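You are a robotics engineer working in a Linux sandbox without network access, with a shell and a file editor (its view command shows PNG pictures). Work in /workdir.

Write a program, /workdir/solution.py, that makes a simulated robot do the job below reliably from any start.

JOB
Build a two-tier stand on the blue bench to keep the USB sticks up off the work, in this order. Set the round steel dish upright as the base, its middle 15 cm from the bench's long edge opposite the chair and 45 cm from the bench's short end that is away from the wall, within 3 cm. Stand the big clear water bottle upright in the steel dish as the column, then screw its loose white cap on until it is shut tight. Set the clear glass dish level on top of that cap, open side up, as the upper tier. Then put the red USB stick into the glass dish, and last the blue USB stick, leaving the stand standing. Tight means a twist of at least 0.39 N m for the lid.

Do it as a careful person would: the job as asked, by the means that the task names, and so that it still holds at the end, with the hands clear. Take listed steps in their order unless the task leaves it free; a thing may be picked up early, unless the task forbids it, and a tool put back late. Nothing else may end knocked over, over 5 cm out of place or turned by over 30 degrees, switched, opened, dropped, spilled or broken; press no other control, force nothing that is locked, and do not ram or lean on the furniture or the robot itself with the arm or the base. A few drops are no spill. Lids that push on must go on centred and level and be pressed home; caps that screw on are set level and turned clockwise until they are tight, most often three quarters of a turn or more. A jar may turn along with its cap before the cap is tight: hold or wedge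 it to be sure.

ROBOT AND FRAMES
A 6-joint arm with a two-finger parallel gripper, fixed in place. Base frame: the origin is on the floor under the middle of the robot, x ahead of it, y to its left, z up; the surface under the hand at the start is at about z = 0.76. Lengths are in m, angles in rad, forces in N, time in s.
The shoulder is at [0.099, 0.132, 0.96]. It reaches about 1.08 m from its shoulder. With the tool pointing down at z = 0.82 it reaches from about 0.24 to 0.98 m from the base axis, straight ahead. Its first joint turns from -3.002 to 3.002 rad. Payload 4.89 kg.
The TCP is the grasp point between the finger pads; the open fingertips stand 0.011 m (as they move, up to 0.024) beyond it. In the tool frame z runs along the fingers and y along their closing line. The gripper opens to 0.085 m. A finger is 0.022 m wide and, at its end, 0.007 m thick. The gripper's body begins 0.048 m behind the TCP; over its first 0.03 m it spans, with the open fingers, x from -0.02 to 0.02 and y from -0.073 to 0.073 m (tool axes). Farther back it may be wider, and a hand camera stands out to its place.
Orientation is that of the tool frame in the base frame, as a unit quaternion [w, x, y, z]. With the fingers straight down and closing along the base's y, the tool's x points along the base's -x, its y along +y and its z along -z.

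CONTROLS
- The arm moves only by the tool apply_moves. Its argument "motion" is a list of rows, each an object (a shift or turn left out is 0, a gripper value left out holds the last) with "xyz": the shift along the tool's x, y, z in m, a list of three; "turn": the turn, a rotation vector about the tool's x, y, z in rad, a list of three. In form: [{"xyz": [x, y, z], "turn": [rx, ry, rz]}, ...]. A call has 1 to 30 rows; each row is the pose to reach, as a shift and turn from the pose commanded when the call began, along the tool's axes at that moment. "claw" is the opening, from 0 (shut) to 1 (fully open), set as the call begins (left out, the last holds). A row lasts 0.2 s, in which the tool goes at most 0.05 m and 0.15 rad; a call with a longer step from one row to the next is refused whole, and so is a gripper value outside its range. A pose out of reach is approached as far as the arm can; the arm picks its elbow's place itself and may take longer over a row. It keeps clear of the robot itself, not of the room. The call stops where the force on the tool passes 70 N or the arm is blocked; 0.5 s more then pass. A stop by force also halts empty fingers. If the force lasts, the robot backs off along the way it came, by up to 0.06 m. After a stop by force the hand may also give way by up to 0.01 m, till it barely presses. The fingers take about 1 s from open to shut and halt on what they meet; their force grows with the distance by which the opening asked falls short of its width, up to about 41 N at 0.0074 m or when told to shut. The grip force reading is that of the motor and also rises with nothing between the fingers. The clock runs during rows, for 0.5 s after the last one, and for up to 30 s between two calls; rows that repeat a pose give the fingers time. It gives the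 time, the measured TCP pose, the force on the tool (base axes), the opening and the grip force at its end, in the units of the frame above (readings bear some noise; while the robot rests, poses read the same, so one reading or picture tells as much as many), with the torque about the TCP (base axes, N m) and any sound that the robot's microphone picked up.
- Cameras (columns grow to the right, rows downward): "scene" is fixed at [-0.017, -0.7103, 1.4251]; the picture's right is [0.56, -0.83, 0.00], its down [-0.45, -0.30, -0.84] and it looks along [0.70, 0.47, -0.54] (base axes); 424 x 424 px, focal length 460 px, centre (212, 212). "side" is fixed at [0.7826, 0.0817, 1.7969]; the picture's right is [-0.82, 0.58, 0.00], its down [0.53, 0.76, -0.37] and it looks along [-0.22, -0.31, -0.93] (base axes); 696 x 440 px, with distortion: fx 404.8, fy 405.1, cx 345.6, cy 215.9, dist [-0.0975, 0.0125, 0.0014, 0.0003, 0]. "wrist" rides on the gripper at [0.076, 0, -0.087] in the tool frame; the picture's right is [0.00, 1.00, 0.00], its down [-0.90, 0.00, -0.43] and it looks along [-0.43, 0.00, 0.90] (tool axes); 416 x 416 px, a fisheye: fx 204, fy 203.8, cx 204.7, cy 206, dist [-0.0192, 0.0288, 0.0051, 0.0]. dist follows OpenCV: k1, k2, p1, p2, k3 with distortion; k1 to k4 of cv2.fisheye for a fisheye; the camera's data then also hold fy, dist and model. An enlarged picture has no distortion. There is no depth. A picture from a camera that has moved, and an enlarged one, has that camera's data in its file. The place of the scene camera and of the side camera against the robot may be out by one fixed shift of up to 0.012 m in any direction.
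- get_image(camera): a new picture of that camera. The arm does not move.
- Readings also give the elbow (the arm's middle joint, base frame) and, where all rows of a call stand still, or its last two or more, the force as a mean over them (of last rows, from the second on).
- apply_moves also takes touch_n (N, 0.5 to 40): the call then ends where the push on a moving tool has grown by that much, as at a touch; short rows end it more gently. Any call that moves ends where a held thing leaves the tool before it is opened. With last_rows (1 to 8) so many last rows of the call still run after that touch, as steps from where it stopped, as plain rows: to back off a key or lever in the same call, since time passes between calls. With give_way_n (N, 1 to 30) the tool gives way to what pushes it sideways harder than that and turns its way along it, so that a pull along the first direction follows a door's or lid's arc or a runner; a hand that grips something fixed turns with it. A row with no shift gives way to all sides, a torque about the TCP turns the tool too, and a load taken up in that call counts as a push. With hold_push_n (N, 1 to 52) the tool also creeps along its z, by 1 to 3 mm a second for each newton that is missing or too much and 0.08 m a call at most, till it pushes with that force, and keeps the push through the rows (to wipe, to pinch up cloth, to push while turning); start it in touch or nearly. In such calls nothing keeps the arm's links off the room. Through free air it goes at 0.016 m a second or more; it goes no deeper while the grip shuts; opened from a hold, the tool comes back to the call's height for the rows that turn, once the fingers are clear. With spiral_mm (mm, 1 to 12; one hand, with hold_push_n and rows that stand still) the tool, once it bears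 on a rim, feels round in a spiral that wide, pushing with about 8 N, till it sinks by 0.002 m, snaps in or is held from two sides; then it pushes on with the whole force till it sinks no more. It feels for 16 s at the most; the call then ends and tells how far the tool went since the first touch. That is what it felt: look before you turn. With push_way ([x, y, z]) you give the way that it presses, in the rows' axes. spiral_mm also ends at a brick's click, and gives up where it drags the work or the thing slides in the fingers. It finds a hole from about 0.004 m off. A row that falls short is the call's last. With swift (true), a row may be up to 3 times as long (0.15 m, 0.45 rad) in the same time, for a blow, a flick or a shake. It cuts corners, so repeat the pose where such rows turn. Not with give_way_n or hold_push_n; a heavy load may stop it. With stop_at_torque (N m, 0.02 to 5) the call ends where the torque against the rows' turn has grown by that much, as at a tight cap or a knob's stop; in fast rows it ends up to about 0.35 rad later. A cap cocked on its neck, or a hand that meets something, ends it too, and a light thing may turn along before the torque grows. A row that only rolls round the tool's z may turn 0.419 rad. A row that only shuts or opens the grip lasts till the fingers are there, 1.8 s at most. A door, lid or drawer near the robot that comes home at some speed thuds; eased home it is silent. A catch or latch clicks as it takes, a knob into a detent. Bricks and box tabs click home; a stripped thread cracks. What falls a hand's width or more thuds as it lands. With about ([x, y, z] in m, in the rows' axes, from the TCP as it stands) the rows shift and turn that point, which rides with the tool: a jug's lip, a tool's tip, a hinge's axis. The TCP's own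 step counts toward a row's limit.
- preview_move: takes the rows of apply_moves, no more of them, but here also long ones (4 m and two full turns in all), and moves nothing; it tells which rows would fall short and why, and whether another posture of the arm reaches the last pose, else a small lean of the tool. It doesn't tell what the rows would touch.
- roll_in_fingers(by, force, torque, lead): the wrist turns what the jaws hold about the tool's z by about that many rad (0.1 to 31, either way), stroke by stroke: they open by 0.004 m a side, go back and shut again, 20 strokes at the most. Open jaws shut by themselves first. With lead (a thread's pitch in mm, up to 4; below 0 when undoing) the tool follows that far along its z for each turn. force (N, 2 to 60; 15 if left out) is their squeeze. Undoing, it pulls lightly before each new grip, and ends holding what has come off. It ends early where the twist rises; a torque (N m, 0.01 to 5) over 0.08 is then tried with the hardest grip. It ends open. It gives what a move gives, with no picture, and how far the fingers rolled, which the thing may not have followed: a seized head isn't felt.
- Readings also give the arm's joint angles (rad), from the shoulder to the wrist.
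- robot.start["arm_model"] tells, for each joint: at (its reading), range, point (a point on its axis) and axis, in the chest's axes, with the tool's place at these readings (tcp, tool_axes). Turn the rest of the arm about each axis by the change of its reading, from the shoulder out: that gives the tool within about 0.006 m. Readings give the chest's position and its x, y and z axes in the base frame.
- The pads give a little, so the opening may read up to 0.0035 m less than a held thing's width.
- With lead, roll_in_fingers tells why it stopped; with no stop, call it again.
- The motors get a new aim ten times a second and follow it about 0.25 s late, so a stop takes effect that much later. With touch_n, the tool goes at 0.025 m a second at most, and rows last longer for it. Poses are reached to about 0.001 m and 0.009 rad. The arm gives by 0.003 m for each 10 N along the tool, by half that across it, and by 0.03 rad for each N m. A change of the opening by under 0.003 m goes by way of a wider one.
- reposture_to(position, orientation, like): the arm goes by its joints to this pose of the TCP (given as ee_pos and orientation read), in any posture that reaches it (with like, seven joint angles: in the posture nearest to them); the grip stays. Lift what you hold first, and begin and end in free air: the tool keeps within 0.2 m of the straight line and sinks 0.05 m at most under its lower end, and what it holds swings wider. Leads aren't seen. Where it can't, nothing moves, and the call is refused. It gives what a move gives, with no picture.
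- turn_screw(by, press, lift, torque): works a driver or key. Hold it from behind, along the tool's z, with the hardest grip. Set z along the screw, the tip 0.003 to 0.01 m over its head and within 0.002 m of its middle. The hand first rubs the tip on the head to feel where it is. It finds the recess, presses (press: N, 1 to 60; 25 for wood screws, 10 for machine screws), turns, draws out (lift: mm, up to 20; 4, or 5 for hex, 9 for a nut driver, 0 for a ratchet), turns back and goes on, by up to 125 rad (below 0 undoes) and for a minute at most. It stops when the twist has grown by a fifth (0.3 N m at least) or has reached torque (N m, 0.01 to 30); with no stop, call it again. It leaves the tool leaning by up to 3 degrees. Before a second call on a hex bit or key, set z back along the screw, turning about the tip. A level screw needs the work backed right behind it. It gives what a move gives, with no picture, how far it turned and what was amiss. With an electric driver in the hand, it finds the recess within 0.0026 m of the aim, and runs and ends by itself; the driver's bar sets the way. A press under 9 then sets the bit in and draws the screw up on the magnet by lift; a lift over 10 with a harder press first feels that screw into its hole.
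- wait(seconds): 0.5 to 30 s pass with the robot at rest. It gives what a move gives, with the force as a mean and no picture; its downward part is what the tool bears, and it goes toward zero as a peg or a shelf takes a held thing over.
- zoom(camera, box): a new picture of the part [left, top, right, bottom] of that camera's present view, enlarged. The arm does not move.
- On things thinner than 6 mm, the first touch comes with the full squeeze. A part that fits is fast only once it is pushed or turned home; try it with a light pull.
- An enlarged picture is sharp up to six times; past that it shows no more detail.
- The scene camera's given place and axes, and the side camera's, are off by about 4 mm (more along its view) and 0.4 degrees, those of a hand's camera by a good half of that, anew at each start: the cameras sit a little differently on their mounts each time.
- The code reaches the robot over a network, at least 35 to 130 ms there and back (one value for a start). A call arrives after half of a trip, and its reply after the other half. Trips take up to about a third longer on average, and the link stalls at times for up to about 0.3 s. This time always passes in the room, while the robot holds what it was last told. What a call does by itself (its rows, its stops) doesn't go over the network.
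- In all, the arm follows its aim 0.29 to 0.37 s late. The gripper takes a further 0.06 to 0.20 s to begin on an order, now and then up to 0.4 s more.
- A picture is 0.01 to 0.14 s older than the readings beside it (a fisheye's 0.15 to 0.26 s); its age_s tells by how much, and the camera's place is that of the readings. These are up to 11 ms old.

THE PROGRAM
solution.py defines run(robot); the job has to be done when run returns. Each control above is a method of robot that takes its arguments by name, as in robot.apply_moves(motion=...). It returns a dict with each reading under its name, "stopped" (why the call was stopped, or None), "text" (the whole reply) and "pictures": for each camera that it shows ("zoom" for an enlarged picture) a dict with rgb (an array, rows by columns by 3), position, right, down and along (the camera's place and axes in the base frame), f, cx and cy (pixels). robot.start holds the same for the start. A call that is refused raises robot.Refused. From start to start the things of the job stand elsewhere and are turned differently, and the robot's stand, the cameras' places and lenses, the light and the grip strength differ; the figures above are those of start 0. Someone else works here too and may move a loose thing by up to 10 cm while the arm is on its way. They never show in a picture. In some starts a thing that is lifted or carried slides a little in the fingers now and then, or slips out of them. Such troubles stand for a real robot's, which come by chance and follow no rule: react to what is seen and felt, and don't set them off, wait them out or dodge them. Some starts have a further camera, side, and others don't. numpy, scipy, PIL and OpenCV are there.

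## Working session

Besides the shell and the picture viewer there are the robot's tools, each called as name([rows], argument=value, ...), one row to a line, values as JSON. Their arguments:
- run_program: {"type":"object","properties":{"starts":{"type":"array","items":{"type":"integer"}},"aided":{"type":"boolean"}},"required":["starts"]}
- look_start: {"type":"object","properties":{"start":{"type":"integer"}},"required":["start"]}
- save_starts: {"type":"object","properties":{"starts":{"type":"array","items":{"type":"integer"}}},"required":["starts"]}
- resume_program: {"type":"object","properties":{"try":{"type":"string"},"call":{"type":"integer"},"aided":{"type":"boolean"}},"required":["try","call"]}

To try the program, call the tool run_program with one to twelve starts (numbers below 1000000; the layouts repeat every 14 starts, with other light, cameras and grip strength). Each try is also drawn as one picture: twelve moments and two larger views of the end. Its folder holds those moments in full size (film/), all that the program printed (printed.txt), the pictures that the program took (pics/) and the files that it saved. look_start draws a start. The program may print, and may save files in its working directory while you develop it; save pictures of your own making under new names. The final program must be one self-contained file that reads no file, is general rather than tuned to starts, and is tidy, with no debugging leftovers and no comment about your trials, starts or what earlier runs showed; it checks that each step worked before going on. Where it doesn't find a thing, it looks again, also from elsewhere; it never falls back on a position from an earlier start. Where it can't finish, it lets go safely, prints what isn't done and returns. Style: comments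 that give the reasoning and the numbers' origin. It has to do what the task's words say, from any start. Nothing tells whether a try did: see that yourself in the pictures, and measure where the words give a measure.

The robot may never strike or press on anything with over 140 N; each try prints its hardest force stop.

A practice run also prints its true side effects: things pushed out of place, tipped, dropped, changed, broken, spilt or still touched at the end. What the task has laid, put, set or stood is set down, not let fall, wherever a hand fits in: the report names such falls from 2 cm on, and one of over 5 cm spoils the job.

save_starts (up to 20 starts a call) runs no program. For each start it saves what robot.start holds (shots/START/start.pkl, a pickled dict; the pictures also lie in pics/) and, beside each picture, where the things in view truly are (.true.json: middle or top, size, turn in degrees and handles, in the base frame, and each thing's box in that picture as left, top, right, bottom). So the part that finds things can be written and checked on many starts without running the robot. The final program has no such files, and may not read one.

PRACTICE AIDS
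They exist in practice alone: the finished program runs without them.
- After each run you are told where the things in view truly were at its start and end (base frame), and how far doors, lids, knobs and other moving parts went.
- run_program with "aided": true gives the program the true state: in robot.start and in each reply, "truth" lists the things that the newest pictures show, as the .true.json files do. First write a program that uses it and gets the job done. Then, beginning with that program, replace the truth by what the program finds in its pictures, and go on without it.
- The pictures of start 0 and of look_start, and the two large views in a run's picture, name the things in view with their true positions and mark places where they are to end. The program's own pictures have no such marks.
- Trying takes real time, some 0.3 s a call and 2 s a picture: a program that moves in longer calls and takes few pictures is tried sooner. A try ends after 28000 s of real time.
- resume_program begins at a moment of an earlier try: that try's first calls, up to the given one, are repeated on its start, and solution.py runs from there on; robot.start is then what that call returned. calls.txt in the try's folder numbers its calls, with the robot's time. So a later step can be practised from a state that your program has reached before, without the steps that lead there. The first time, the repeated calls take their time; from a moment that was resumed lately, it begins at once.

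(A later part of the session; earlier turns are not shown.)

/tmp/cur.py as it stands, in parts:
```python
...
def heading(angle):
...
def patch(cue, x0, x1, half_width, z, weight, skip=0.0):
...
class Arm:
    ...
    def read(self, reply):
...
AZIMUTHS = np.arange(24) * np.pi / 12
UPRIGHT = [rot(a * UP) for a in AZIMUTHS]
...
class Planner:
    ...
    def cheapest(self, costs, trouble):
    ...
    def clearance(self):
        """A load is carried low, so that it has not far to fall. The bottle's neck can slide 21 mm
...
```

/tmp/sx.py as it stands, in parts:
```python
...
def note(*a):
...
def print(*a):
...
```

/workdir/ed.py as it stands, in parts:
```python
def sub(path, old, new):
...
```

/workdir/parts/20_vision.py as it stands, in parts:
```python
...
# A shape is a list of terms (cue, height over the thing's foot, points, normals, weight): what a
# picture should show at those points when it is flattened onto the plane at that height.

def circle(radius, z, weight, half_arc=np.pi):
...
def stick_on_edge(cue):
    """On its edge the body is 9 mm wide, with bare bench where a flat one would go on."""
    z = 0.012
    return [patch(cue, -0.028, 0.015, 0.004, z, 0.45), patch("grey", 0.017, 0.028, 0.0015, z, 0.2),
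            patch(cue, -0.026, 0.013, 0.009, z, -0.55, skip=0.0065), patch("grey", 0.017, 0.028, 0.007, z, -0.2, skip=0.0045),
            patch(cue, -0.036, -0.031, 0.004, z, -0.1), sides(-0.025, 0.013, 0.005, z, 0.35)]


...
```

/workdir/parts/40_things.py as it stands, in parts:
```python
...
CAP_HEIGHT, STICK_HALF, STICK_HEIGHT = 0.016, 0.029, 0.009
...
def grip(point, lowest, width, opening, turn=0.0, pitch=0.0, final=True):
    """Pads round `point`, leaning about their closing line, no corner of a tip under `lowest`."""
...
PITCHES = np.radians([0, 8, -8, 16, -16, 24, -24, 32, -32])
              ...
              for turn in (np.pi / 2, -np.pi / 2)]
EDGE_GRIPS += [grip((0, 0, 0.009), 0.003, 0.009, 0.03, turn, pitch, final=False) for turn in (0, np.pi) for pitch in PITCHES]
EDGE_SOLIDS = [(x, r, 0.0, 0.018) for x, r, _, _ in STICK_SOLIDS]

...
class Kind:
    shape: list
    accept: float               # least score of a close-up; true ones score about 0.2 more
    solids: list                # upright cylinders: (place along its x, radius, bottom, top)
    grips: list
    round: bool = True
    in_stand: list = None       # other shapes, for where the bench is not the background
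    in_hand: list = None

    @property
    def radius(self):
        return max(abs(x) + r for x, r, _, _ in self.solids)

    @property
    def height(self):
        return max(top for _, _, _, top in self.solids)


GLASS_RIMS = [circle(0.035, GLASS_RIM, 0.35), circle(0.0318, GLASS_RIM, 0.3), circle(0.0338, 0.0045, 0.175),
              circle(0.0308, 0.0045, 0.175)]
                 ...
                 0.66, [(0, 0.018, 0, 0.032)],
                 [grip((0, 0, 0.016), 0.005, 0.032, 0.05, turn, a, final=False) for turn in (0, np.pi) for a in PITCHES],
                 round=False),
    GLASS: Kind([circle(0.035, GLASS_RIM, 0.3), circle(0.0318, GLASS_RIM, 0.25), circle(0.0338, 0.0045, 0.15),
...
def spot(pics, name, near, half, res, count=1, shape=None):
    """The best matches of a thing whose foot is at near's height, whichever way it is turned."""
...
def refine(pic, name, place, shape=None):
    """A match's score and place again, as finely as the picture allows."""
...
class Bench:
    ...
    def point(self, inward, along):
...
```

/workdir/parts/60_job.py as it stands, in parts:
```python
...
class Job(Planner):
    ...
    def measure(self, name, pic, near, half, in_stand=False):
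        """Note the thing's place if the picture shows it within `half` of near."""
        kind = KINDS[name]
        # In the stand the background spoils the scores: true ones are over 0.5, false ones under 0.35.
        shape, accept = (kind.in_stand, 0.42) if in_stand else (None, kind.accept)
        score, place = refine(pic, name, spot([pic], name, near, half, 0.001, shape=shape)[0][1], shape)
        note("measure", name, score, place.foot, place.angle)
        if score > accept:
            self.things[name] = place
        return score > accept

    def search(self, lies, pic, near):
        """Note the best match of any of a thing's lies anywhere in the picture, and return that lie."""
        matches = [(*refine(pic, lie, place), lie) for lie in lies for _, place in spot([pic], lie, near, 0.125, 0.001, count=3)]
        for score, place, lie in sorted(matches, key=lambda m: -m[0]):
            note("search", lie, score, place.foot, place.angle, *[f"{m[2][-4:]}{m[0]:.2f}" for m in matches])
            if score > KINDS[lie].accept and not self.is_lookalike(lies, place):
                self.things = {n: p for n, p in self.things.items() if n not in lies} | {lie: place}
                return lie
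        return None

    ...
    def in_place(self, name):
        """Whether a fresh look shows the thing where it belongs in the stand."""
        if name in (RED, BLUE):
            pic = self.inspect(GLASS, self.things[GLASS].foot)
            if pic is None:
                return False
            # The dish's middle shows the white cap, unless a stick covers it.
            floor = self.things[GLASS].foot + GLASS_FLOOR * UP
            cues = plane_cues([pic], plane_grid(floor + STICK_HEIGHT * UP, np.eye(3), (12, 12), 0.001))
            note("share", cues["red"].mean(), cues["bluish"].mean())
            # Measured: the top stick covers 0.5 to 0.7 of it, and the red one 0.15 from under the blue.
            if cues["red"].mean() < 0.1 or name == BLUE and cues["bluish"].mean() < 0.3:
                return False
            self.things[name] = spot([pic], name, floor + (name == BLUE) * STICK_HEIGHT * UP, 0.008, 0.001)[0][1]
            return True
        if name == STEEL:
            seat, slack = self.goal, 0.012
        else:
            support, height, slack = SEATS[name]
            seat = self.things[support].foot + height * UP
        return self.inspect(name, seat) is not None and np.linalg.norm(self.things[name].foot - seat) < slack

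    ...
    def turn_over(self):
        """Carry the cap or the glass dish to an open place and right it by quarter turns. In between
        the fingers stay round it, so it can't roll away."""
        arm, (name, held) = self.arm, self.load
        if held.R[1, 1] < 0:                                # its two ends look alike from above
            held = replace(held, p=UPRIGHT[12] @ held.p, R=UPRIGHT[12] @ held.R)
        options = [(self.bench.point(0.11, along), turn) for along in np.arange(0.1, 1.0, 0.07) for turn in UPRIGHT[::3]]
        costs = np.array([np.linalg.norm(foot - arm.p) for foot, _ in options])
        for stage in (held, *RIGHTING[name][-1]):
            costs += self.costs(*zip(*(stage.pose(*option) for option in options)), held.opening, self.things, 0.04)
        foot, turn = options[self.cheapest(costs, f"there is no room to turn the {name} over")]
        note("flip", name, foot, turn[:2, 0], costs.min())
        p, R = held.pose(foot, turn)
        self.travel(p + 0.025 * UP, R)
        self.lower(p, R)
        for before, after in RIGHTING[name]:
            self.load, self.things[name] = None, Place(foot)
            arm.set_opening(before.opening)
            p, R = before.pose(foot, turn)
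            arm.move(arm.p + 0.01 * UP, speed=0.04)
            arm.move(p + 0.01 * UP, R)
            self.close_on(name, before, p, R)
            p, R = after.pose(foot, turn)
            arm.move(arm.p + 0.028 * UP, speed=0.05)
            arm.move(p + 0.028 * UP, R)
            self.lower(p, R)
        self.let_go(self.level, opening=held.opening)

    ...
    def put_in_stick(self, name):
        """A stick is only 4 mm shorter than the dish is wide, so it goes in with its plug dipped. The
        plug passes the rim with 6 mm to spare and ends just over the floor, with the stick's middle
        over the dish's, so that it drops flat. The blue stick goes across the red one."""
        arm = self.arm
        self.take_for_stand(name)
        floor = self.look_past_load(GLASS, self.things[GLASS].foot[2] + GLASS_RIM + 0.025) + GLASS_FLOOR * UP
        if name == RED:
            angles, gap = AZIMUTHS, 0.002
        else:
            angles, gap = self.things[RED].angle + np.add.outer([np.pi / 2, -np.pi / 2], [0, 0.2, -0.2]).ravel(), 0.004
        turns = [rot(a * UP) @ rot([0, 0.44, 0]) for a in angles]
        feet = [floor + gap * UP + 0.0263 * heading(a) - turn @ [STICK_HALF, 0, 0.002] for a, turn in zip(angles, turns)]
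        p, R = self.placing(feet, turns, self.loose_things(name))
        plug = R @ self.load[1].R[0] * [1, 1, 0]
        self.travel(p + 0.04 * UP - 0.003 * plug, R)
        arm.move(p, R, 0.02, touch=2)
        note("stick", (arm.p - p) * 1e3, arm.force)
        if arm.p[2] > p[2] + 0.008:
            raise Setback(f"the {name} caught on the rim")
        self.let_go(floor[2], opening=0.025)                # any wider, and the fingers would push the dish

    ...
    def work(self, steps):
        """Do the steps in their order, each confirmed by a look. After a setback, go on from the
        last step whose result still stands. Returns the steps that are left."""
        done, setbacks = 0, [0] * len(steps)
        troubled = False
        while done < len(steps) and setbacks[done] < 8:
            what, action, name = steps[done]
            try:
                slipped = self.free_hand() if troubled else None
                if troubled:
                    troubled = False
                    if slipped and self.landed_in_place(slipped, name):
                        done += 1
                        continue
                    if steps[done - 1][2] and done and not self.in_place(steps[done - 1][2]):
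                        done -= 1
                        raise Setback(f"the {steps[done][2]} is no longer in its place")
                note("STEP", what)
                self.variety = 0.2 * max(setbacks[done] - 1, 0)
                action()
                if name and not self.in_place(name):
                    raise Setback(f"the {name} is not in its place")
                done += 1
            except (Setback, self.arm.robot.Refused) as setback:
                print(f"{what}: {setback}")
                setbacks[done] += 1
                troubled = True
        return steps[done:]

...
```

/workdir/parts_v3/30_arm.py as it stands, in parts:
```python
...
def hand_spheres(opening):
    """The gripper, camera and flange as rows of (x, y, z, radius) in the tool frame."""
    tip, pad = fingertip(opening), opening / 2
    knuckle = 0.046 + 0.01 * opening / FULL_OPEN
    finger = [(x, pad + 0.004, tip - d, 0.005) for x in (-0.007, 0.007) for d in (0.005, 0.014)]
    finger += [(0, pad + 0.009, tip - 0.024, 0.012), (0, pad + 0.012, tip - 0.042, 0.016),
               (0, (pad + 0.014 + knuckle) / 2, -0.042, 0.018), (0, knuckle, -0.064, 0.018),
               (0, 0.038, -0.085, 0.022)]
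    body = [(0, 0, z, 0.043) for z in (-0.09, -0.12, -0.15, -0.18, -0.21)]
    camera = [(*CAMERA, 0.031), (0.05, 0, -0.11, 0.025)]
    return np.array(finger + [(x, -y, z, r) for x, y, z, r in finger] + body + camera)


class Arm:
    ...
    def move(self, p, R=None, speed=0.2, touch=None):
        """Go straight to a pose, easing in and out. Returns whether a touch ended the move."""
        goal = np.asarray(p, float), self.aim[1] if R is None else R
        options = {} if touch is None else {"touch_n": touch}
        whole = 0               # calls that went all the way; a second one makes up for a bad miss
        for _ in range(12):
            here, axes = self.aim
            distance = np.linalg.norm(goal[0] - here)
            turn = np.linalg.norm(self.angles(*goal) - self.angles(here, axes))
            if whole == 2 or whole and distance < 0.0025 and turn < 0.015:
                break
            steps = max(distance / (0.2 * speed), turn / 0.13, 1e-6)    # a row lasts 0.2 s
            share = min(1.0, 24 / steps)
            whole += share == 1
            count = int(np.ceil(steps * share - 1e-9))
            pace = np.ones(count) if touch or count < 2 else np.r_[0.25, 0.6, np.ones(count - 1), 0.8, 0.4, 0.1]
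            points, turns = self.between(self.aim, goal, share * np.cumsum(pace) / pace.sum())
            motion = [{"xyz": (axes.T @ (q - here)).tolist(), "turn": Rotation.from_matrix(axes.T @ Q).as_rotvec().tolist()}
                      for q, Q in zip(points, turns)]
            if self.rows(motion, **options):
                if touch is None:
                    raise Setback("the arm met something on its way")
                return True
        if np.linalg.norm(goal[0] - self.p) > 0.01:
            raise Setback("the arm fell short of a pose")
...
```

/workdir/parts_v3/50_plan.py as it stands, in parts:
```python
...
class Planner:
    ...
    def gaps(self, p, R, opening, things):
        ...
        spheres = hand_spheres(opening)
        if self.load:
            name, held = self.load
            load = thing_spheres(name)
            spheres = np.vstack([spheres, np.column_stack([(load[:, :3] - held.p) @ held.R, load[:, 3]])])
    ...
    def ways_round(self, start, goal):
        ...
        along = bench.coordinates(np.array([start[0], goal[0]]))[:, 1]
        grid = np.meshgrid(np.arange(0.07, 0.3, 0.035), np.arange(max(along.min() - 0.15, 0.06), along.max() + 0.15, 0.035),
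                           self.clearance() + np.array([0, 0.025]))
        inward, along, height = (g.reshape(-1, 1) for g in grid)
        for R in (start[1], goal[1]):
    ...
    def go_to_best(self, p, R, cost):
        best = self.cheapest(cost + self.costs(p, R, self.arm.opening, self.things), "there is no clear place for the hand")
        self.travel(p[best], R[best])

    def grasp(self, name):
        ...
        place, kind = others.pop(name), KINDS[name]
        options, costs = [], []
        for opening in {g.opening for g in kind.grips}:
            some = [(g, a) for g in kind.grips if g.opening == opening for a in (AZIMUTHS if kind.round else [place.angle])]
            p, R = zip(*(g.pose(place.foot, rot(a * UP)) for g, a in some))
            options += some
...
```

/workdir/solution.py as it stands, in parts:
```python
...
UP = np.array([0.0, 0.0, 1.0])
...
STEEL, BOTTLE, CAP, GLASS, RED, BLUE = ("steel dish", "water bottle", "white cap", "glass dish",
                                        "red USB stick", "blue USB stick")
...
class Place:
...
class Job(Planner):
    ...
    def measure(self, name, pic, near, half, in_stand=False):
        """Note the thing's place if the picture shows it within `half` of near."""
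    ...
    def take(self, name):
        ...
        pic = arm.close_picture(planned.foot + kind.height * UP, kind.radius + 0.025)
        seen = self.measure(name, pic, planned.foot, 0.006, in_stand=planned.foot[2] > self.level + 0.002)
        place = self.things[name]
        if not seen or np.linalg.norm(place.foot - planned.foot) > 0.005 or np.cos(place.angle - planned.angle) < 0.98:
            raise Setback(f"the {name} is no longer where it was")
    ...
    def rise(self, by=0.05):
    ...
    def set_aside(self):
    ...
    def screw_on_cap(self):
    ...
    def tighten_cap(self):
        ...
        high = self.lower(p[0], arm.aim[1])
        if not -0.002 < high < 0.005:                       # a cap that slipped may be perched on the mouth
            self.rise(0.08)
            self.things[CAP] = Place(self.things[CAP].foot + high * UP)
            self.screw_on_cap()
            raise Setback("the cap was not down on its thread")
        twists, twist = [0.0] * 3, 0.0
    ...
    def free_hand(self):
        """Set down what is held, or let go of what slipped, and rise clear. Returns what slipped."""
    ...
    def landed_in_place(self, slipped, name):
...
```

run_program(starts=[0,2,3], aided=true)

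```text
start 0: the program ran to its end; ended at 422 s after 244 calls; force stops 0; side effects: none; picture: runs/031_start0/film.png
truly, at the start (base frame, m): steel parts dish middle [0.713, -0.139, 0.768], turned -83.0 degrees; bare bench strip top [0.69, -0.6, 0.76], turned 90.0 degrees; distilled water bottle middle [0.764, 0.024, 0.854], turned -66.0 degrees; glass dish middle [0.616, -0.594, 0.775], turned -82.0 degrees; lid middle [0.67, 0.17, 0.768], turned 90.0 degrees; usb stick middle [0.682, 0.089, 0.764], turned -91.0 degrees; usb stick middle [0.79, -0.262, 0.764], turned 78.0 degrees
truly, at the end (base frame, m): steel parts dish middle [0.709, -0.096, 0.768], turned -85.0 degrees; bare bench strip top [0.69, -0.6, 0.76], turned 90.0 degrees; distilled water bottle middle [0.71, -0.097, 0.858], turned -52.0 degrees; glass dish middle [0.711, -0.097, 0.97], turned -97.0 degrees; lid middle [0.71, -0.097, 0.947], turned -175.0 degrees; usb stick middle [0.682, 0.089, 0.764], turned -91.0 degrees; usb stick middle [0.79, -0.262, 0.764], turned 78.0 degrees
truly, parts that move: soldering station dial turns from 0 (shut) to 240 (open) degrees: 0 at the start, 0 to 0 on the way, 0 at the end; battery test button slides from 0 (shut) to 2 (open) mm: -0 at the start, -0 to -0 on the way, -0 at the end; straight tweezers leg turns from 0 (shut) to 2 (open) degrees: -0 at the start, -0 to -0 on the way, -0 at the end
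[147] landed True
[191] tighten the cap: the cap is not tight yet
[242] left []

start 2: the program ran to its end; ended at 459 s after 270 calls; force stops 0; side effects: none; picture: runs/031_start2/film.png
truly, at the start (base frame, m): steel parts dish middle [0.754, -0.15, 0.768], turned -166.0 degrees; bare bench strip top [0.74, -0.55, 0.76], turned 90.0 degrees; distilled water bottle middle [0.732, 0.083, 0.854], turned 102.0 degrees; glass dish middle [0.753, -0.595, 0.775], turned -179.0 degrees; lid middle [0.72, 0.22, 0.768], turned 90.0 degrees; usb stick middle [0.631, -0.007, 0.764], turned -42.0 degrees; usb stick middle [0.801, -0.281, 0.764], turned 57.0 degrees
truly, at the end (base frame, m): steel parts dish middle [0.758, -0.045, 0.768], turned -149.0 degrees; bare bench strip top [0.74, -0.55, 0.76], turned 90.0 degrees; distilled water bottle middle [0.759, -0.045, 0.858], turned 117.0 degrees; glass dish middle [0.753, -0.595, 0.775], turned -179.0 degrees; lid middle [0.764, -0.045, 0.954], turned -127.0 degrees; usb stick middle [0.631, -0.007, 0.764], turned -42.0 degrees; usb stick middle [0.801, -0.281, 0.764], turned 57.0 degrees
truly, parts that move: soldering station dial turns from 0 (shut) to 240 (open) degrees: 0 at the start, 0 to 0 on the way, 0 at the end; battery test button slides from 0 (shut) to 2 (open) mm: -0 at the start, -0 to -0 on the way, -0 at the end; soldering station power switch turns from -12 (shut) to 12 (open) degrees: -12 at the start, -12 to -12 on the way, -12 at the end; straight tweezers leg turns from 0 (shut) to 2 (open) degrees: -0 at the start, -0 to -0 on the way, -0 at the end
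[149] landed True
[163] tighten the cap: the white cap is no longer where it was
[178] tighten the cap: the white cap is no longer where it was
[193] tighten the cap: the white cap is no longer where it was
[208] tighten the cap: the white cap is no longer where it was
[223] tighten the cap: the white cap is no longer where it was
[238] tighten the cap: the white cap is no longer where it was
[253] tighten the cap: the white cap is no longer where it was
[268] tighten the cap: the white cap is no longer where it was
[268] left ['tighten the cap', 'set the glass dish on the cap']

start 3: the program ran to its end; ended at 576 s after 327 calls; force stops 0; side effects: none; picture: runs/031_start3/film.png
truly, at the start (base frame, m): steel parts dish middle [0.881, -0.128, 0.768], turned -165.0 degrees; bare bench strip top [0.79, -0.6, 0.76], turned 90.0 degrees; distilled water bottle middle [0.871, 0.114, 0.854], turned -161.0 degrees; glass dish middle [0.811, -0.583, 0.775], turned 172.0 degrees; lid middle [0.77, 0.17, 0.768], turned 90.0 degrees; usb stick middle [0.719, -0.108, 0.764], turned 70.0 degrees; usb stick middle [0.896, -0.255, 0.764], turned 85.0 degrees
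truly, at the end (base frame, m): steel parts dish middle [0.809, -0.099, 0.768], turned -166.0 degrees; bare bench strip top [0.79, -0.6, 0.76], turned 90.0 degrees; distilled water bottle middle [0.81, -0.101, 0.858], turned 137.0 degrees; glass dish middle [0.81, -0.102, 0.97], turned -173.0 degrees; lid middle [0.81, -0.101, 0.947], turned 125.0 degrees; usb stick middle [0.719, -0.25, 0.764], turned 135.0 degrees; usb stick middle [0.896, -0.255, 0.764], turned 85.0 degrees
truly, parts that move: battery test button slides from 0 (shut) to 2 (open) mm: -0 at the start, -0 to -0 on the way, -0 at the end; soldering station dial turns from 0 (shut) to 240 (open) degrees: 0 at the start, 0 to 0 on the way, 0 at the end; soldering station power switch turns from -12 (shut) to 12 (open) degrees: -12 at the start, -12 to -12 on the way, -12 at the end; straight tweezers leg turns from 0 (shut) to 2 (open) degrees: -0 at the start, -0 to -0 on the way, -0 at the end
[165] landed False
[168] screw the cap on: the white cap is not in its place
[245] screw the cap on: the cap would not go onto the neck
[325] left []
```

```bash
cd /workdir && python lg.py 031_start2 pics 143 149 157 160 163 && python lg.py 031_start2 140 164 L | cut -c1-220; sed -n '/landed/,+14p' runs/031_start2/notes.txt | cut -c1-150; echo; sed -n '/STEP stand/,$p' runs/031_start3/notes.txt | grep -v "route\|twist" | cut -c1-130 | sed -n '12,60p'
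```

```text
140 zoom 0 {'camera': 'wrist','box': [125,54,283,212]} tNone pNone FNone MNone wNone  |lid [0.714,-0.001,0.98] -135.0 0
141 apply 1 {} t226.2 p[0.7129,-0.0006,0.9985] F[-0.3,-0.1,-0.6] M[-0.01,0.0,-0.03] w0.0319  |lid [0.714,-0.001,0.98] -135.0 0
142 zoom 0 {'camera': 'wrist','box': [155,202,257,304]} tNone pNone FNone MNone wNone  |lid [0.714,-0.001,0.98] -135.0 0
143 apply 10 {} t228.9 p[0.762,-0.0452,0.9983] F[-0.4,-0.5,-0.5] M[0.0,0.0,0.01] w0.0319  |lid [0.763,-0.046,0.98] -135.0 0
144 apply 8 {} t231.2 p[0.7621,-0.0438,0.9825] F[0.2,-0.4,-0.4] M[-0.01,0.02,0.01] w0.0319  |lid [0.763,-0.045,0.964] -135.0 0
145 apply 1 {'claw': 0.5882352941176471} t232.4 p[0.7621,-0.0438,0.9825] F[0.0,0.5,0.2] M[-0.02,0.02,0.01] w0.0504  |lid [0.765,-0.044,0.954] -126.0 37
146 apply 9 {} t234.9 p[0.7619,-0.0437,1.0325] F[0.4,-0.4,0.2] M[0.01,0.01,0.0] w0.0504  |lid [0.765,-0.044,0.954] -126.0 37
147 apply 13 {} t238.3 p[0.779,0.0282,1.0384] F[-0.5,0.4,-0.3] M[-0.01,-0.02,-0.02] w0.0504  |lid [0.765,-0.044,0.954] -126.0 37
148 apply 1 {} t239.2 p[0.7789,0.0281,1.0385] F[0.2,0.3,-0.8] M[-0.02,0.0,-0.01] w0.0504  |lid [0.765,-0.044,0.954] -126.0 37
149 zoom 0 {'camera': 'wrist','box': [145,54,265,174]} tNone pNone FNone MNone wNone  |lid [0.765,-0.044,0.954] -126.0 37
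150 apply 1 {} t240.4 p[0.7789,0.0281,1.0385] F[-0.3,-0.1,0.7] M[0.0,0.01,-0.02] w0.0504  |lid [0.765,-0.044,0.954] -126.0 37
151 apply 1 {} t241.3 p[0.7789,0.0281,1.0385] F[0.9,0.3,-0.1] M[-0.02,-0.01,0.01] w0.0504  |lid [0.765,-0.044,0.954] -126.0 37
152 zoom 0 {'camera': 'wrist','box': [145,54,265,174]} tNone pNone FNone MNone wNone  |lid [0.765,-0.044,0.954] -126.0 37
153 apply 1 {'claw': 1.0} t242.9 p[0.7789,0.0281,1.0385] F[0.8,0.1,0.5] M[0.01,-0.05,-0.01] w0.0851  |lid [0.765,-0.044,0.954] -126.0 37
154 apply 7 {} t245.1 p[0.7665,-0.0455,0.9871] F[-0.1,0.4,0.1] M[0.03,-0.02,-0.02] w0.0851  |lid [0.765,-0.044,0.954] -126.0 37
155 apply 15 {'touch_n': 4} t248.9 p[0.7674,-0.0444,0.9206] F[0.2,-0.3,0.8] M[0.01,0.0,0.02] w0.0851 stopped in row 15: the force on the tool changed b |lid [0.766,-0.044,0.953] -125.0 38
156 apply 11 {} t251.7 p[0.7669,-0.0452,1.0012] F[-0.3,0.7,-0.5] M[0.0,0.01,-0.01] w0.0851  |lid [0.765,-0.045,0.954] -125.0 37
157 apply 7 {} t253.9 p[0.8029,0.0203,1.0515] F[0.2,-0.8,-0.6] M[0.02,0.02,-0.02] w0.0851  |lid [0.765,-0.045,0.954] -125.0 37
158 apply 1 {} t254.8 p[0.803,0.0204,1.0514] F[0.4,0.4,0.2] M[-0.01,0.01,0.02] w0.0851  |lid [0.765,-0.045,0.954] -125.0 37
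159 zoom 0 {'camera': 'wrist','box': [143,53,265,175]} tNone pNone FNone MNone wNone  |lid [0.765,-0.045,0.954] -125.0 37
160 apply 1 {'claw': 0.5882352941176471} t256.6 p[0.803,0.0204,1.0515] F[-0.1,0.2,0.6] M[0.02,0.01,0.01] w0.0504  |lid [0.765,-0.045,0.954] -125.0 37
161 apply 13 {} t259.9 p[0.7658,-0.0446,1.0487] F[0.4,0.1,0.4] M[0.0,-0.01,0.01] w0.0504  |lid [0.765,-0.045,0.954] -125.0 37
162 apply 1 {} t260.8 p[0.7657,-0.0446,1.049] F[-0.9,0.4,1.1] M[0.0,-0.01,0.0] w0.0504  |lid [0.765,-0.045,0.954] -125.0 37
163 zoom 0 {'camera': 'wrist','box': [160,157,250,247]} tNone pNone FNone MNone wNone  |lid [0.765,-0.045,0.954] -125.0 37
164 apply 9 {} t263.4 p[0.7655,-0.0445,1.0997] F[-0.3,-0.5,-0.1] M[0.02,0.01,-0.01] w0.0504  |lid [0.765,-0.045,0.954] -125.0 37
[149] PRINT landed True
[149] STEP stand the bottle in it
[149] STEP screw the cap on
[152] measure white cap 0.6138 [0.7664,-0.0448,0.9394] 0.
[152] STEP tighten the cap
[155] touch [1.0177,0.4439,13.1508] [0.2,-0.3,0.8] [0.01,0.,0.02]
[159] measure white cap 0.7046 [0.765,-0.0449,0.9526] 0.
[159] grasp white cap 2.0618 0.
[163] measure white cap 0.5992 [0.7596,-0.0447,0.9526] 0.
[163] PRINT tighten the cap: the white cap is no longer where it was
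[167] measure white cap 0.6073 [0.7659,-0.0447,0.9394] 0.
[167] STEP tighten the cap
[170] touch [0.0008,-0.2062,13.0508] [0.5,-0.9,0.6] [-0.02,0.,-0.02]
[174] measure white cap 0.6924 [0.7654,-0.0448,0.9525] 0.
[174] grasp white cap 2.1022 0.

[145] measure white cap 0.8939 [0.7696,0.1701,0.7606] 0.
[148] shut white cap 0.0311
[153] measure water bottle 0.6369 [0.8084,-0.0988,0.7646] 0.
[155] in hand white cap 0.8027 [-0.5519,0.2469,-0.] 0.0311
[162] measure white cap 0.6023 [0.8167,-0.0981,0.9401] 0.
[165] measure white cap 0.6089 [0.8187,-0.0978,0.9401] 0.
[165] PRINT landed False
[165] STEP stand the bottle in it
[165] STEP screw the cap on
[168] measure white cap 0.6007 [0.8167,-0.0979,0.9401] 0.
[168] PRINT screw the cap on: the white cap is not in its place
[169] STEP screw the cap on
[172] measure white cap 0.6138 [0.8184,-0.0977,0.9401] 0.
[172] grasp white cap 3.0516 0.
[175] measure white cap 0.5773 [0.8143,-0.0978,0.9401] 0.
[178] shut white cap 0.0325
[182] measure water bottle 0.6285 [0.8085,-0.0991,0.7646] 0.
[184] in hand white cap 0.395 [-2.6528,0.235,-0.] 0.0318
[188] touch [-0.1532,0.6184,12.] [-0.7,-0.2,0.5] [-0.01,0.03,0.01]
[191] touch [0.3087,-0.4458,8.1] [0.3,-0.5,0.3] [-0.01,0.01,0.]
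[194] touch [-0.3419,-0.2938,11.] [0.2,-0.1,1.2] [0.02,0.04,0.]
[197] touch [0.0552,-0.0924,8.2] [-0.4,-0.8,0.1] [0.02,0.03,-0.01]
[200] touch [0.051,0.013,10.8] [-0.6,0.7,0.3] [0.,-0.03,-0.01]
[203] touch [-0.0448,-0.2924,9.2] [0.1,-0.8,1.1] [0.02,0.01,0.02]
[206] touch [0.3158,0.1473,8.8] [0.6,-0.6,0.6] [-0.01,-0.01,0.02]
[209] touch [-0.9096,-0.1267,10.3] [-0.3,-0.6,-0.2] [0.01,0.,-0.01]
[212] touch [0.4622,0.4007,8.2] [0.2,-0.1,0.4] [-0.02,0.01,-0.01]
[215] touch [0.3581,-0.4938,10.9] [1.,0.6,0.1] [0.01,-0.03,-0.04]
[218] touch [-0.4913,0.0542,8.3] [0.2,-0.8,0.2] [-0.04,-0.06,0.02]
[221] touch [0.151,0.113,10.7] [-0.3,-0.9,0.6] [-0.03,-0.01,0.01]
[224] touch [-0.0913,0.2542,9.7] [-0.5,-1.,0.4] [-0.01,-0.03,0.]
[227] touch [-0.0983,-0.139,7.8] [-0.1,-0.1,0.1] [0.,0.,0.]
[230] touch [0.5116,-0.0473,11.2] [0.3,-1.1,0.2] [0.,0.03,-0.02]
[233] touch [-0.3983,-0.239,9.1] [-1.,-0.1,1.2] [-0.04,0.03,0.02]
[236] touch [0.3158,0.2473,9.2] [-1.,0.8,0.1] [0.01,-0.03,-0.02]
[239] touch [0.3763,-0.813,8.6] [0.4,0.2,0.5] [-0.05,0.01,-0.02]
[242] touch [-0.6419,0.3062,10.5] [-0.4,0.7,-0.2] [-0.01,0.01,0.]
[245] touch [-0.3772,0.0404,9.9] [-0.7,-0.2,0.6] [-0.02,0.,-0.01]
[245] PRINT screw the cap on: the cap would not go onto the neck
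[250] touch [0.4074,0.0204,0.3] [-0.2,0.2,-0.5] [-0.02,0.,0.02]
[252] STEP screw the cap on
[255] search white cap 1.0205 [0.7244,0.0309,0.7606] 0.  cap1.02  cap0.28  cap0.17  cap0.75  cap0.33  cap0.30 side0.74 side0.33 si
[255] grasp white cap 0.045 0.
[258] measure white cap 0.8925 [0.7233,0.0309,0.7606] 0.
[261] shut white cap 0.0315
[266] measure water bottle 0.6141 [0.8082,-0.0988,0.7646] 0.
[268] in hand white cap 0.803 [0.2317,0.2605,-0.] 0.0315
[272] touch [0.1132,0.1046,-0.1] [0.2,0.2,0.5] [0.02,-0.01,-0.01]
[272] seated after 0.
```

View /workdir/v/a.png

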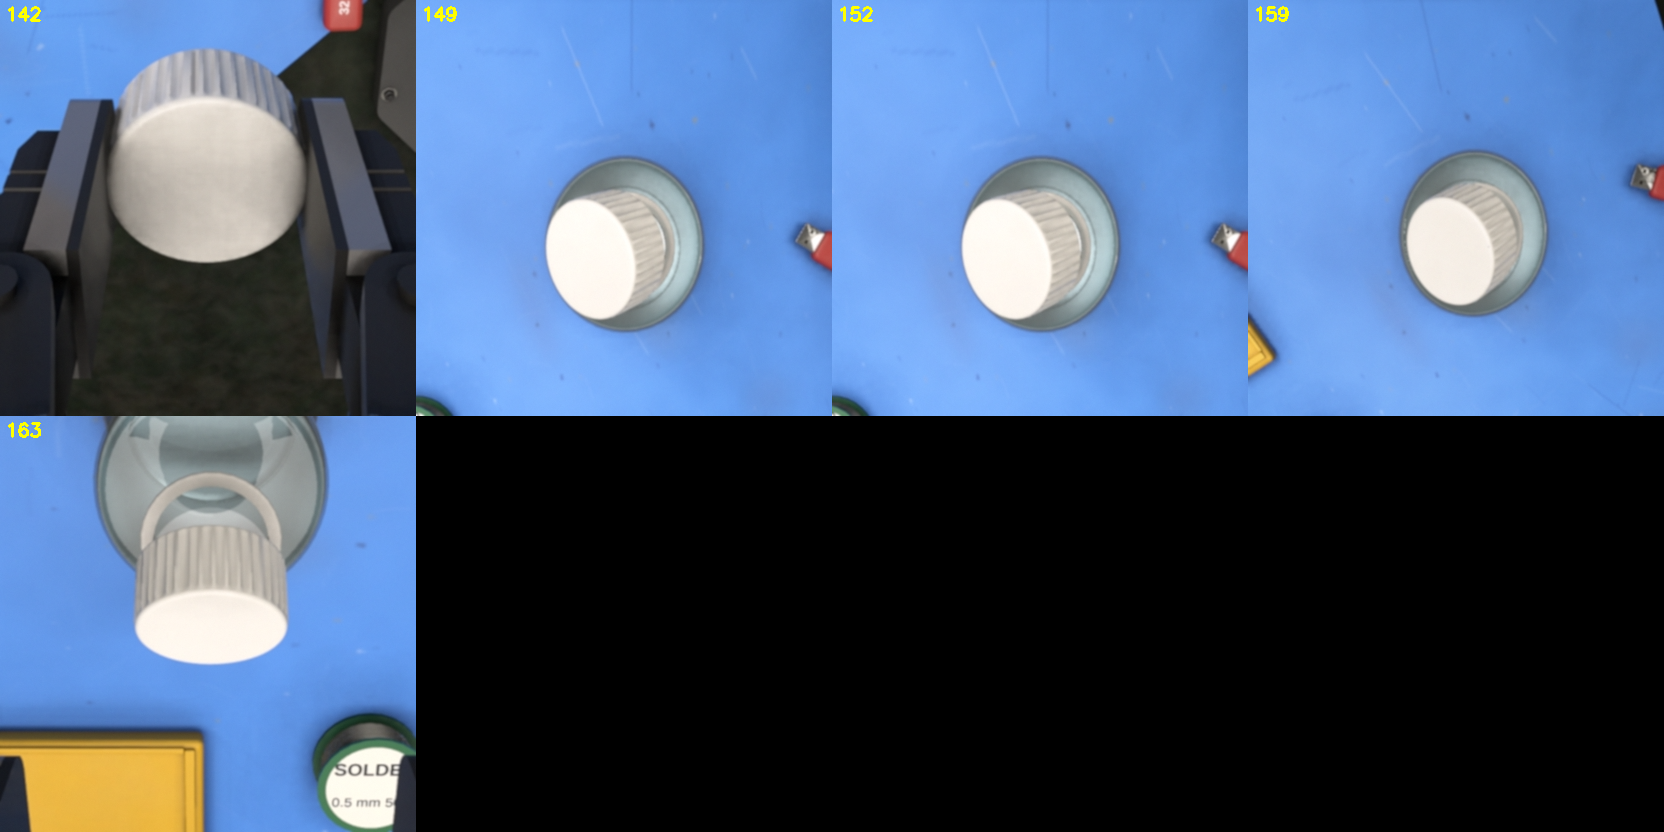

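```bash
cd /workdir && python - <<'EOF'
from ed import *
sub('j','''        if not -0.002 < high < 0.005:                       # a cap that slipped may be perched on the mouth
            self.rise(0.08)
            self.things[CAP] = Place(self.things[CAP].foot + high * UP)
            self.screw_on_cap()
''','''        if not -0.002 < high < 0.005:                       # a cap that slipped may sit cocked on the neck
            self.rise(0.08)
            self.things[CAP] = Place(self.things[CAP].foot + high * UP)
            self.take(CAP)
            self.set_aside()
''')
sub('j','''seen = self.measure(name, pic, planned.foot, 0.006, in_stand''','''seen = self.measure(name, pic, planned.foot, 0.009, in_stand''')
sub('j','''np.linalg.norm(place.foot - planned.foot) > 0.005 or''','''np.linalg.norm(place.foot - planned.foot) > 0.008 or''')
EOF
cat parts/*.py dev.py exp_lib.py exp_perch.py > solution.py; python -c "import solution"
```

```text
(no output)
```

run_program(starts=[2,6], aided=true)

```text
start 2: the program ran to its end; ended at 447 s after 262 calls; force stops 0; side effects: none; picture: runs/032_start2/film.png
truly, at the start (base frame, m): steel parts dish middle [0.754, -0.15, 0.768], turned -166.0 degrees; bare bench strip top [0.74, -0.55, 0.76], turned 90.0 degrees; distilled water bottle middle [0.732, 0.083, 0.854], turned 102.0 degrees; glass dish middle [0.753, -0.595, 0.775], turned -179.0 degrees; lid middle [0.72, 0.22, 0.768], turned 90.0 degrees; usb stick middle [0.631, -0.007, 0.764], turned -42.0 degrees; usb stick middle [0.801, -0.281, 0.764], turned 57.0 degrees
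truly, at the end (base frame, m): steel parts dish middle [0.759, -0.045, 0.768], turned -154.0 degrees; bare bench strip top [0.74, -0.55, 0.76], turned 90.0 degrees; distilled water bottle middle [0.759, -0.044, 0.858], turned 130.0 degrees; glass dish middle [0.759, -0.044, 0.97], turned -113.0 degrees; lid middle [0.759, -0.044, 0.947], turned -97.0 degrees; usb stick middle [0.631, -0.007, 0.764], turned -42.0 degrees; usb stick middle [0.801, -0.281, 0.764], turned 57.0 degrees
truly, parts that move: soldering station dial turns from 0 (shut) to 240 (open) degrees: 0 at the start, 0 to 0 on the way, 0 at the end; soldering station power switch turns from -12 (shut) to 12 (open) degrees: -12 at the start, -12 to -12 on the way, -12 at the end; battery test button slides from 0 (shut) to 2 (open) mm: -0 at the start, -0 to -0 on the way, -0 at the end; straight tweezers leg turns from 0 (shut) to 2 (open) degrees: -0 at the start, -0 to -0 on the way, -0 at the end
[150] landed True
[195] tighten the cap: the cap is not tight yet
[230] set the glass dish on the cap: the fingers missed the glass dish
[260] left []

start 6: the program ran to its end; ended at 511 s after 281 calls; force stops 0; side effects: none; picture: runs/032_start6/film.png
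truly, at the start (base frame, m): steel parts dish middle [0.697, -0.175, 0.768], turned 111.0 degrees; bare bench strip top [0.74, -0.55, 0.76], turned 90.0 degrees; distilled water bottle middle [0.84, 0.08, 0.854], turned 17.0 degrees; glass dish middle [0.678, -0.388, 0.775], turned -20.0 degrees; lid middle [0.72, 0.22, 0.768], turned 90.0 degrees; usb stick middle [0.764, 0.206, 0.764], turned 78.0 degrees; usb stick middle [0.853, -0.187, 0.764], turned 1.0 degrees
truly, at the end (base frame, m): steel parts dish middle [0.759, -0.047, 0.768], turned 125.0 degrees; bare bench strip top [0.74, -0.55, 0.76], turned 90.0 degrees; distilled water bottle middle [0.759, -0.045, 0.858], turned 7.0 degrees; glass dish middle [0.759, -0.046, 0.97], turned -35.0 degrees; lid middle [0.759, -0.045, 0.947], turned 63.0 degrees; usb stick middle [0.764, 0.206, 0.764], turned 78.0 degrees; usb stick middle [0.853, -0.187, 0.764], turned 1.0 degrees
truly, parts that move: soldering station dial turns from 0 (shut) to 240 (open) degrees: 0 at the start, 0 to 0 on the way, 0 at the end; battery test button slides from 0 (shut) to 2 (open) mm: -0 at the start, -0 to -0 on the way, -0 at the end; soldering station power switch turns from -12 (shut) to 12 (open) degrees: -12 at the start, -12 to -12 on the way, -12 at the end; straight tweezers leg turns from 0 (shut) to 2 (open) degrees: -0 at the start, -0 to -0 on the way, -0 at the end
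[112] stand the bottle in it: it slipped out of the fingers
[167] landed True
[191] tighten the cap: the cap was not down on its thread
[199] tighten the cap: the white cap is no longer in its place
[279] left []
```

```bash
cd /workdir && cat > final.py <<'EOF'
import glob,re,ast
s=''.join(open(f).read() for f in sorted(glob.glob('parts/*.py')))
s=re.sub(r'        if self.load:\n            note\(.*\n','',s)
s=re.sub(r'^ *note\(.*\n','',s,flags=re.M)
assert 'note(' not in s
ast.parse(s); open('final_solution.py','w').write(s)
L=s.splitlines(); print(len(L),'lines')
for i,l in enumerate(L,1):
    if len(l)>120 or l!=l.rstrip(): print(i,len(l),l.strip()[:90])
names=re.findall(r'^\s*(?:def|class) (\w+)',s,flags=re.M)+re.findall(r'\b([A-Z][A-Z_]{2,})\b',s)
print('used once:',sorted({n for n in names if len(re.findall(r'\b'+n+r'\b',s))<2}))
EOF
python final.py; python -m pyflakes final_solution.py 2>&1 | head; python -m pycodestyle --max-line-length=120 final_solution.py 2>&1 | head
```

```text
1374 lines
146 126 patch(cue, -0.026, 0.013, 0.009, z, -0.55, skip=0.0065), patch("grey", 0.017, 0.028, 0.007
347 124 motion = [{"xyz": (axes.T @ (q - here)).tolist(), "turn": Rotation.from_matrix(axes.T @ Q)
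460 125 EDGE_GRIPS += [grip((0, 0, 0.009), 0.003, 0.009, 0.03, turn, pitch, final=False) for turn 
507 121 [grip((0, 0, 0.016), 0.005, 0.032, 0.05, turn, a, final=False) for turn in (0, np.pi) for 
750 124 grid = np.meshgrid(np.arange(0.07, 0.3, 0.035), np.arange(max(along.min() - 0.15, 0.06), a
793 124 best = self.cheapest(cost + self.costs(p, R, self.arm.opening, self.things), "there is no 
802 124 some = [(g, a) for g in kind.grips if g.opening == opening for a in (AZIMUTHS if kind.roun
949 129 matches = [(*refine(pic, lie, place), lie) for lie in lies for _, place in spot([pic], lie
1072 121 options = [(self.bench.point(0.11, along), turn) for along in np.arange(0.1, 1.0, 0.07) fo
1290 121 feet = [floor + gap * UP + 0.0263 * heading(a) - turn @ [STICK_HALF, 0, 0.002] for a, turn
used once: ['BORDER_CONSTANT', 'BORDER_REPLICATE', 'INTER_LINEAR', 'MORPH_CLOSE', 'MORPH_OPEN', 'run']
python3.13: No module named pyflakes
python3.13: No module named pycodestyle
```

```bash
cd /workdir && python - <<'EOF'
from ed import *
sub('v','''            patch(cue, -0.026, 0.013, 0.009, z, -0.55, skip=0.0065), patch("grey", 0.017, 0.028, 0.007, z, -0.2, skip=0.0045),
''','''            patch(cue, -0.026, 0.013, 0.009, z, -0.55, skip=0.0065),
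            patch("grey", 0.017, 0.028, 0.007, z, -0.2, skip=0.0045),
''')
sub('v','''# picture should show at those points when it is flattened onto the plane at that height.
''','''# picture should show at those points when it is flattened onto the plane at that height. The
# positive weights add up to about 1; a negative one marks where that cue must not go on.
''')
sub('a','''            motion = [{"xyz": (axes.T @ (q - here)).tolist(), "turn": Rotation.from_matrix(axes.T @ Q).as_rotvec().tolist()}
                      for q, Q in zip(points, turns)]
''','''            shifts, turns = (points - here) @ axes, Rotation.from_matrix(axes.T @ turns).as_rotvec()
            motion = [{"xyz": xyz, "turn": by} for xyz, by in zip(shifts.tolist(), turns.tolist())]
''')
sub('a','''            steps = max(distance / (0.2 * speed), turn / 0.13, 1e-6)    # a row lasts 0.2 s
            share = min(1.0, 24 / steps)
''','''            steps = max(distance / (0.2 * speed), turn / 0.13, 1e-6)    # a row: 0.2 s, at most 0.15 rad
            share = min(1.0, 24 / steps)                                # a call: 30 rows, with the easing
''')
sub('a','''    """The gripper, camera and flange as rows of (x, y, z, radius) in the tool frame."""''',
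'''    """The gripper, camera and flange as rows of (x, y, z, radius) in the tool frame, from their
    stated sizes: fingers 22 mm wide and 7 mm thick, knuckles out to 73 mm when open."""''')
sub('t','''EDGE_GRIPS += [grip((0, 0, 0.009), 0.003, 0.009, 0.03, turn, pitch, final=False) for turn in (0, np.pi) for pitch in PITCHES]
''','''EDGE_GRIPS += [grip((0, 0, 0.009), 0.003, 0.009, 0.03, turn, pitch, final=False)
               for turn in (0, np.pi) for pitch in PITCHES]
''')
sub('t','''                 [grip((0, 0, 0.016), 0.005, 0.032, 0.05, turn, a, final=False) for turn in (0, np.pi) for a in PITCHES],
                 round=False),''','''                 [grip((0, 0, 0.016), 0.005, 0.032, 0.05, turn, a, final=False)
                  for turn in (0, np.pi) for a in PITCHES], round=False),''')
sub('t','''GLASS_RIMS = [circle''','''# Radii and heights are the things' own, from calibrated close-ups. The clear bottle is known by its
# white neck ring, and is held by the neck: the hand doesn't fit round its body from above.
GLASS_RIMS = [circle''')
sub('t','''    accept: float               # least score of a close-up; true ones score about 0.2 more''',
'''    accept: float               # least score of a close-up, between the thing's own and the clutter's''')
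sub('p','''        grid = np.meshgrid(np.arange(0.07, 0.3, 0.035), np.arange(max(along.min() - 0.15, 0.06), along.max() + 0.15, 0.035),
                           self.clearance() + np.array([0, 0.025]))
''','''        grid = np.meshgrid(np.arange(0.07, 0.3, 0.035),
                           np.arange(max(along.min() - 0.15, 0.06), along.max() + 0.15, 0.035),
                           self.clearance() + np.array([0, 0.025]))
''')
sub('p','''        best = self.cheapest(cost + self.costs(p, R, self.arm.opening, self.things), "there is no clear place for the hand")
''','''        costs = cost + self.costs(p, R, self.arm.opening, self.things)
        best = self.cheapest(costs, "there is no clear place for the hand")
''')
sub('p','''        options, costs = [], []
        for opening in {g.opening for g in kind.grips}:
            some = [(g, a) for g in kind.grips if g.opening == opening for a in (AZIMUTHS if kind.round else [place.angle])]
''','''        angles = AZIMUTHS if kind.round else [place.angle]
        options, costs = [], []
        for opening in {g.opening for g in kind.grips}:
            some = [(g, a) for g in kind.grips if g.opening == opening for a in angles]
''')
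sub('j','''        matches = [(*refine(pic, lie, place), lie) for lie in lies for _, place in spot([pic], lie, near, 0.125, 0.001, count=3)]
''','''        matches = [(*refine(pic, lie, place), lie) for lie in lies      # it may have been moved by 10 cm
                   for _, place in spot([pic], lie, near, 0.125, 0.001, count=3)]
''')
sub('j','''        options = [(self.bench.point(0.11, along), turn) for along in np.arange(0.1, 1.0, 0.07) for turn in UPRIGHT[::3]]
''','''        options = [(self.bench.point(0.11, along), turn)
                   for along in np.arange(0.1, 1.0, 0.07) for turn in UPRIGHT[::3]]
''')
sub('j','''        feet = [floor + gap * UP + 0.0263 * heading(a) - turn @ [STICK_HALF, 0, 0.002] for a, turn in zip(angles, turns)]
''','''        feet = [floor + gap * UP + 0.0263 * heading(a) - turn @ [STICK_HALF, 0, 0.002]
                for a, turn in zip(angles, turns)]
''')
sub('j','''        # In the stand the background spoils the scores: true ones are over 0.5, false ones under 0.35.
''','''        # In the stand the background is no longer the bench, which takes about 0.2 off a score.
''')
sub('j','''            # Measured: the top stick covers 0.5 to 0.7 of it, and the red one 0.15 from under the blue.
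''','''            # Of a 25 mm square the top stick covers two thirds, and the red one shows a sixth beside it.
''')
sub('j','''        troubled = False
        while done''','''        troubled = False
        while done''') if False else None
EOF
python final.py; sed -n '/def work/,$p' final_solution.py
```

```text
1386 lines
used once: ['BORDER_CONSTANT', 'BORDER_REPLICATE', 'INTER_LINEAR', 'MORPH_CLOSE', 'MORPH_OPEN', 'run']
    def work(self, steps):
        """Do the steps in their order, each confirmed by a look. After a setback, go on from the
        last step whose result still stands. Returns the steps that are left."""
        done, setbacks = 0, [0] * len(steps)
        troubled = False
        while done < len(steps) and setbacks[done] < 8:
            what, action, name = steps[done]
            try:
                slipped = self.free_hand() if troubled else None
                if troubled:
                    troubled = False
                    if slipped and self.landed_in_place(slipped, name):
                        done += 1
                        continue
                    if steps[done - 1][2] and done and not self.in_place(steps[done - 1][2]):
                        done -= 1
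                        raise Setback(f"the {steps[done][2]} is no longer in its place")
                self.variety = 0.2 * max(setbacks[done] - 1, 0)
                action()
                if name and not self.in_place(name):
                    raise Setback(f"the {name} is not in its place")
                done += 1
            except (Setback, self.arm.robot.Refused) as setback:
                print(f"{what}: {setback}")
                setbacks[done] += 1
                troubled = True
        return steps[done:]

    def landed_in_place(self, slipped, name):
        near = np.linalg.norm((self.things[slipped].foot - self.goal)[:2]) < 0.05
        if slipped == name and near and self.in_place(name):
            return True
        self.find(slipped)
        return False

    def withdraw(self):
        """Leave the hand empty, open and back where it started."""
        arm = self.arm
        for last_resort in (False, True):
            try:
                if last_resort and arm.held_width:
                    self.lower(np.r_[arm.p[:2], self.level + self.load[1].p[2]], arm.aim[1])
                    self.let_go(self.level)
                self.free_hand()
                self.travel(*self.home)
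                return
            except (Setback, arm.robot.Refused) as setback:
                print(f"withdraw: {setback}")


def run(robot):
    job = Job(robot)
    left = job.work([("find the things", job.survey, None),
                     ("set the steel dish as the base", job.set_base, STEEL),
                     ("stand the bottle in it", job.stand_bottle, BOTTLE),
                     ("screw the cap on", job.screw_on_cap, CAP),
                     ("tighten the cap", job.tighten_cap, CAP),
                     ("set the glass dish on the cap", job.set_tier, GLASS),
                     ("put the red stick in", lambda: job.put_in_stick(RED), RED),
                     ("put the blue stick in", lambda: job.put_in_stick(BLUE), BLUE)])
    job.withdraw()
    print("Not done: " + "; ".join(what for what, _, _ in left) if left else "The stand is built.")
```

```bash
cd /workdir && python - <<'EOF'
from ed import *
sub('j','''                slipped = self.free_hand() if troubled else None
                if troubled:
                    troubled = False
                    if slipped''','''                if troubled:
                    troubled = False
                    slipped = self.free_hand()
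                    if slipped''')
sub('j','if steps[done - 1][2] and done and not','if done and steps[done - 1][2] and not')
sub('j','"""Leave the hand empty, open and back where it started."""','"""Leave the hand empty and back where it started, clear of the stand."""')
sub('j','''    def landed_in_place(self, slipped, name):
''','''    def landed_in_place(self, slipped, name):
        """Whether what slipped fell just where this step wants it. If not, it is looked for."""
''')
EOF
python final.py && cp final_solution.py solution.py && python -c "import solution" && rm -rf parts_v4 && cp -r parts parts_v4 && grep -n "open(\|truth\|pickle\|note(" solution.py
```

```text
1387 lines
used once: ['BORDER_CONSTANT', 'BORDER_REPLICATE', 'INTER_LINEAR', 'MORPH_CLOSE', 'MORPH_OPEN', 'run']
```

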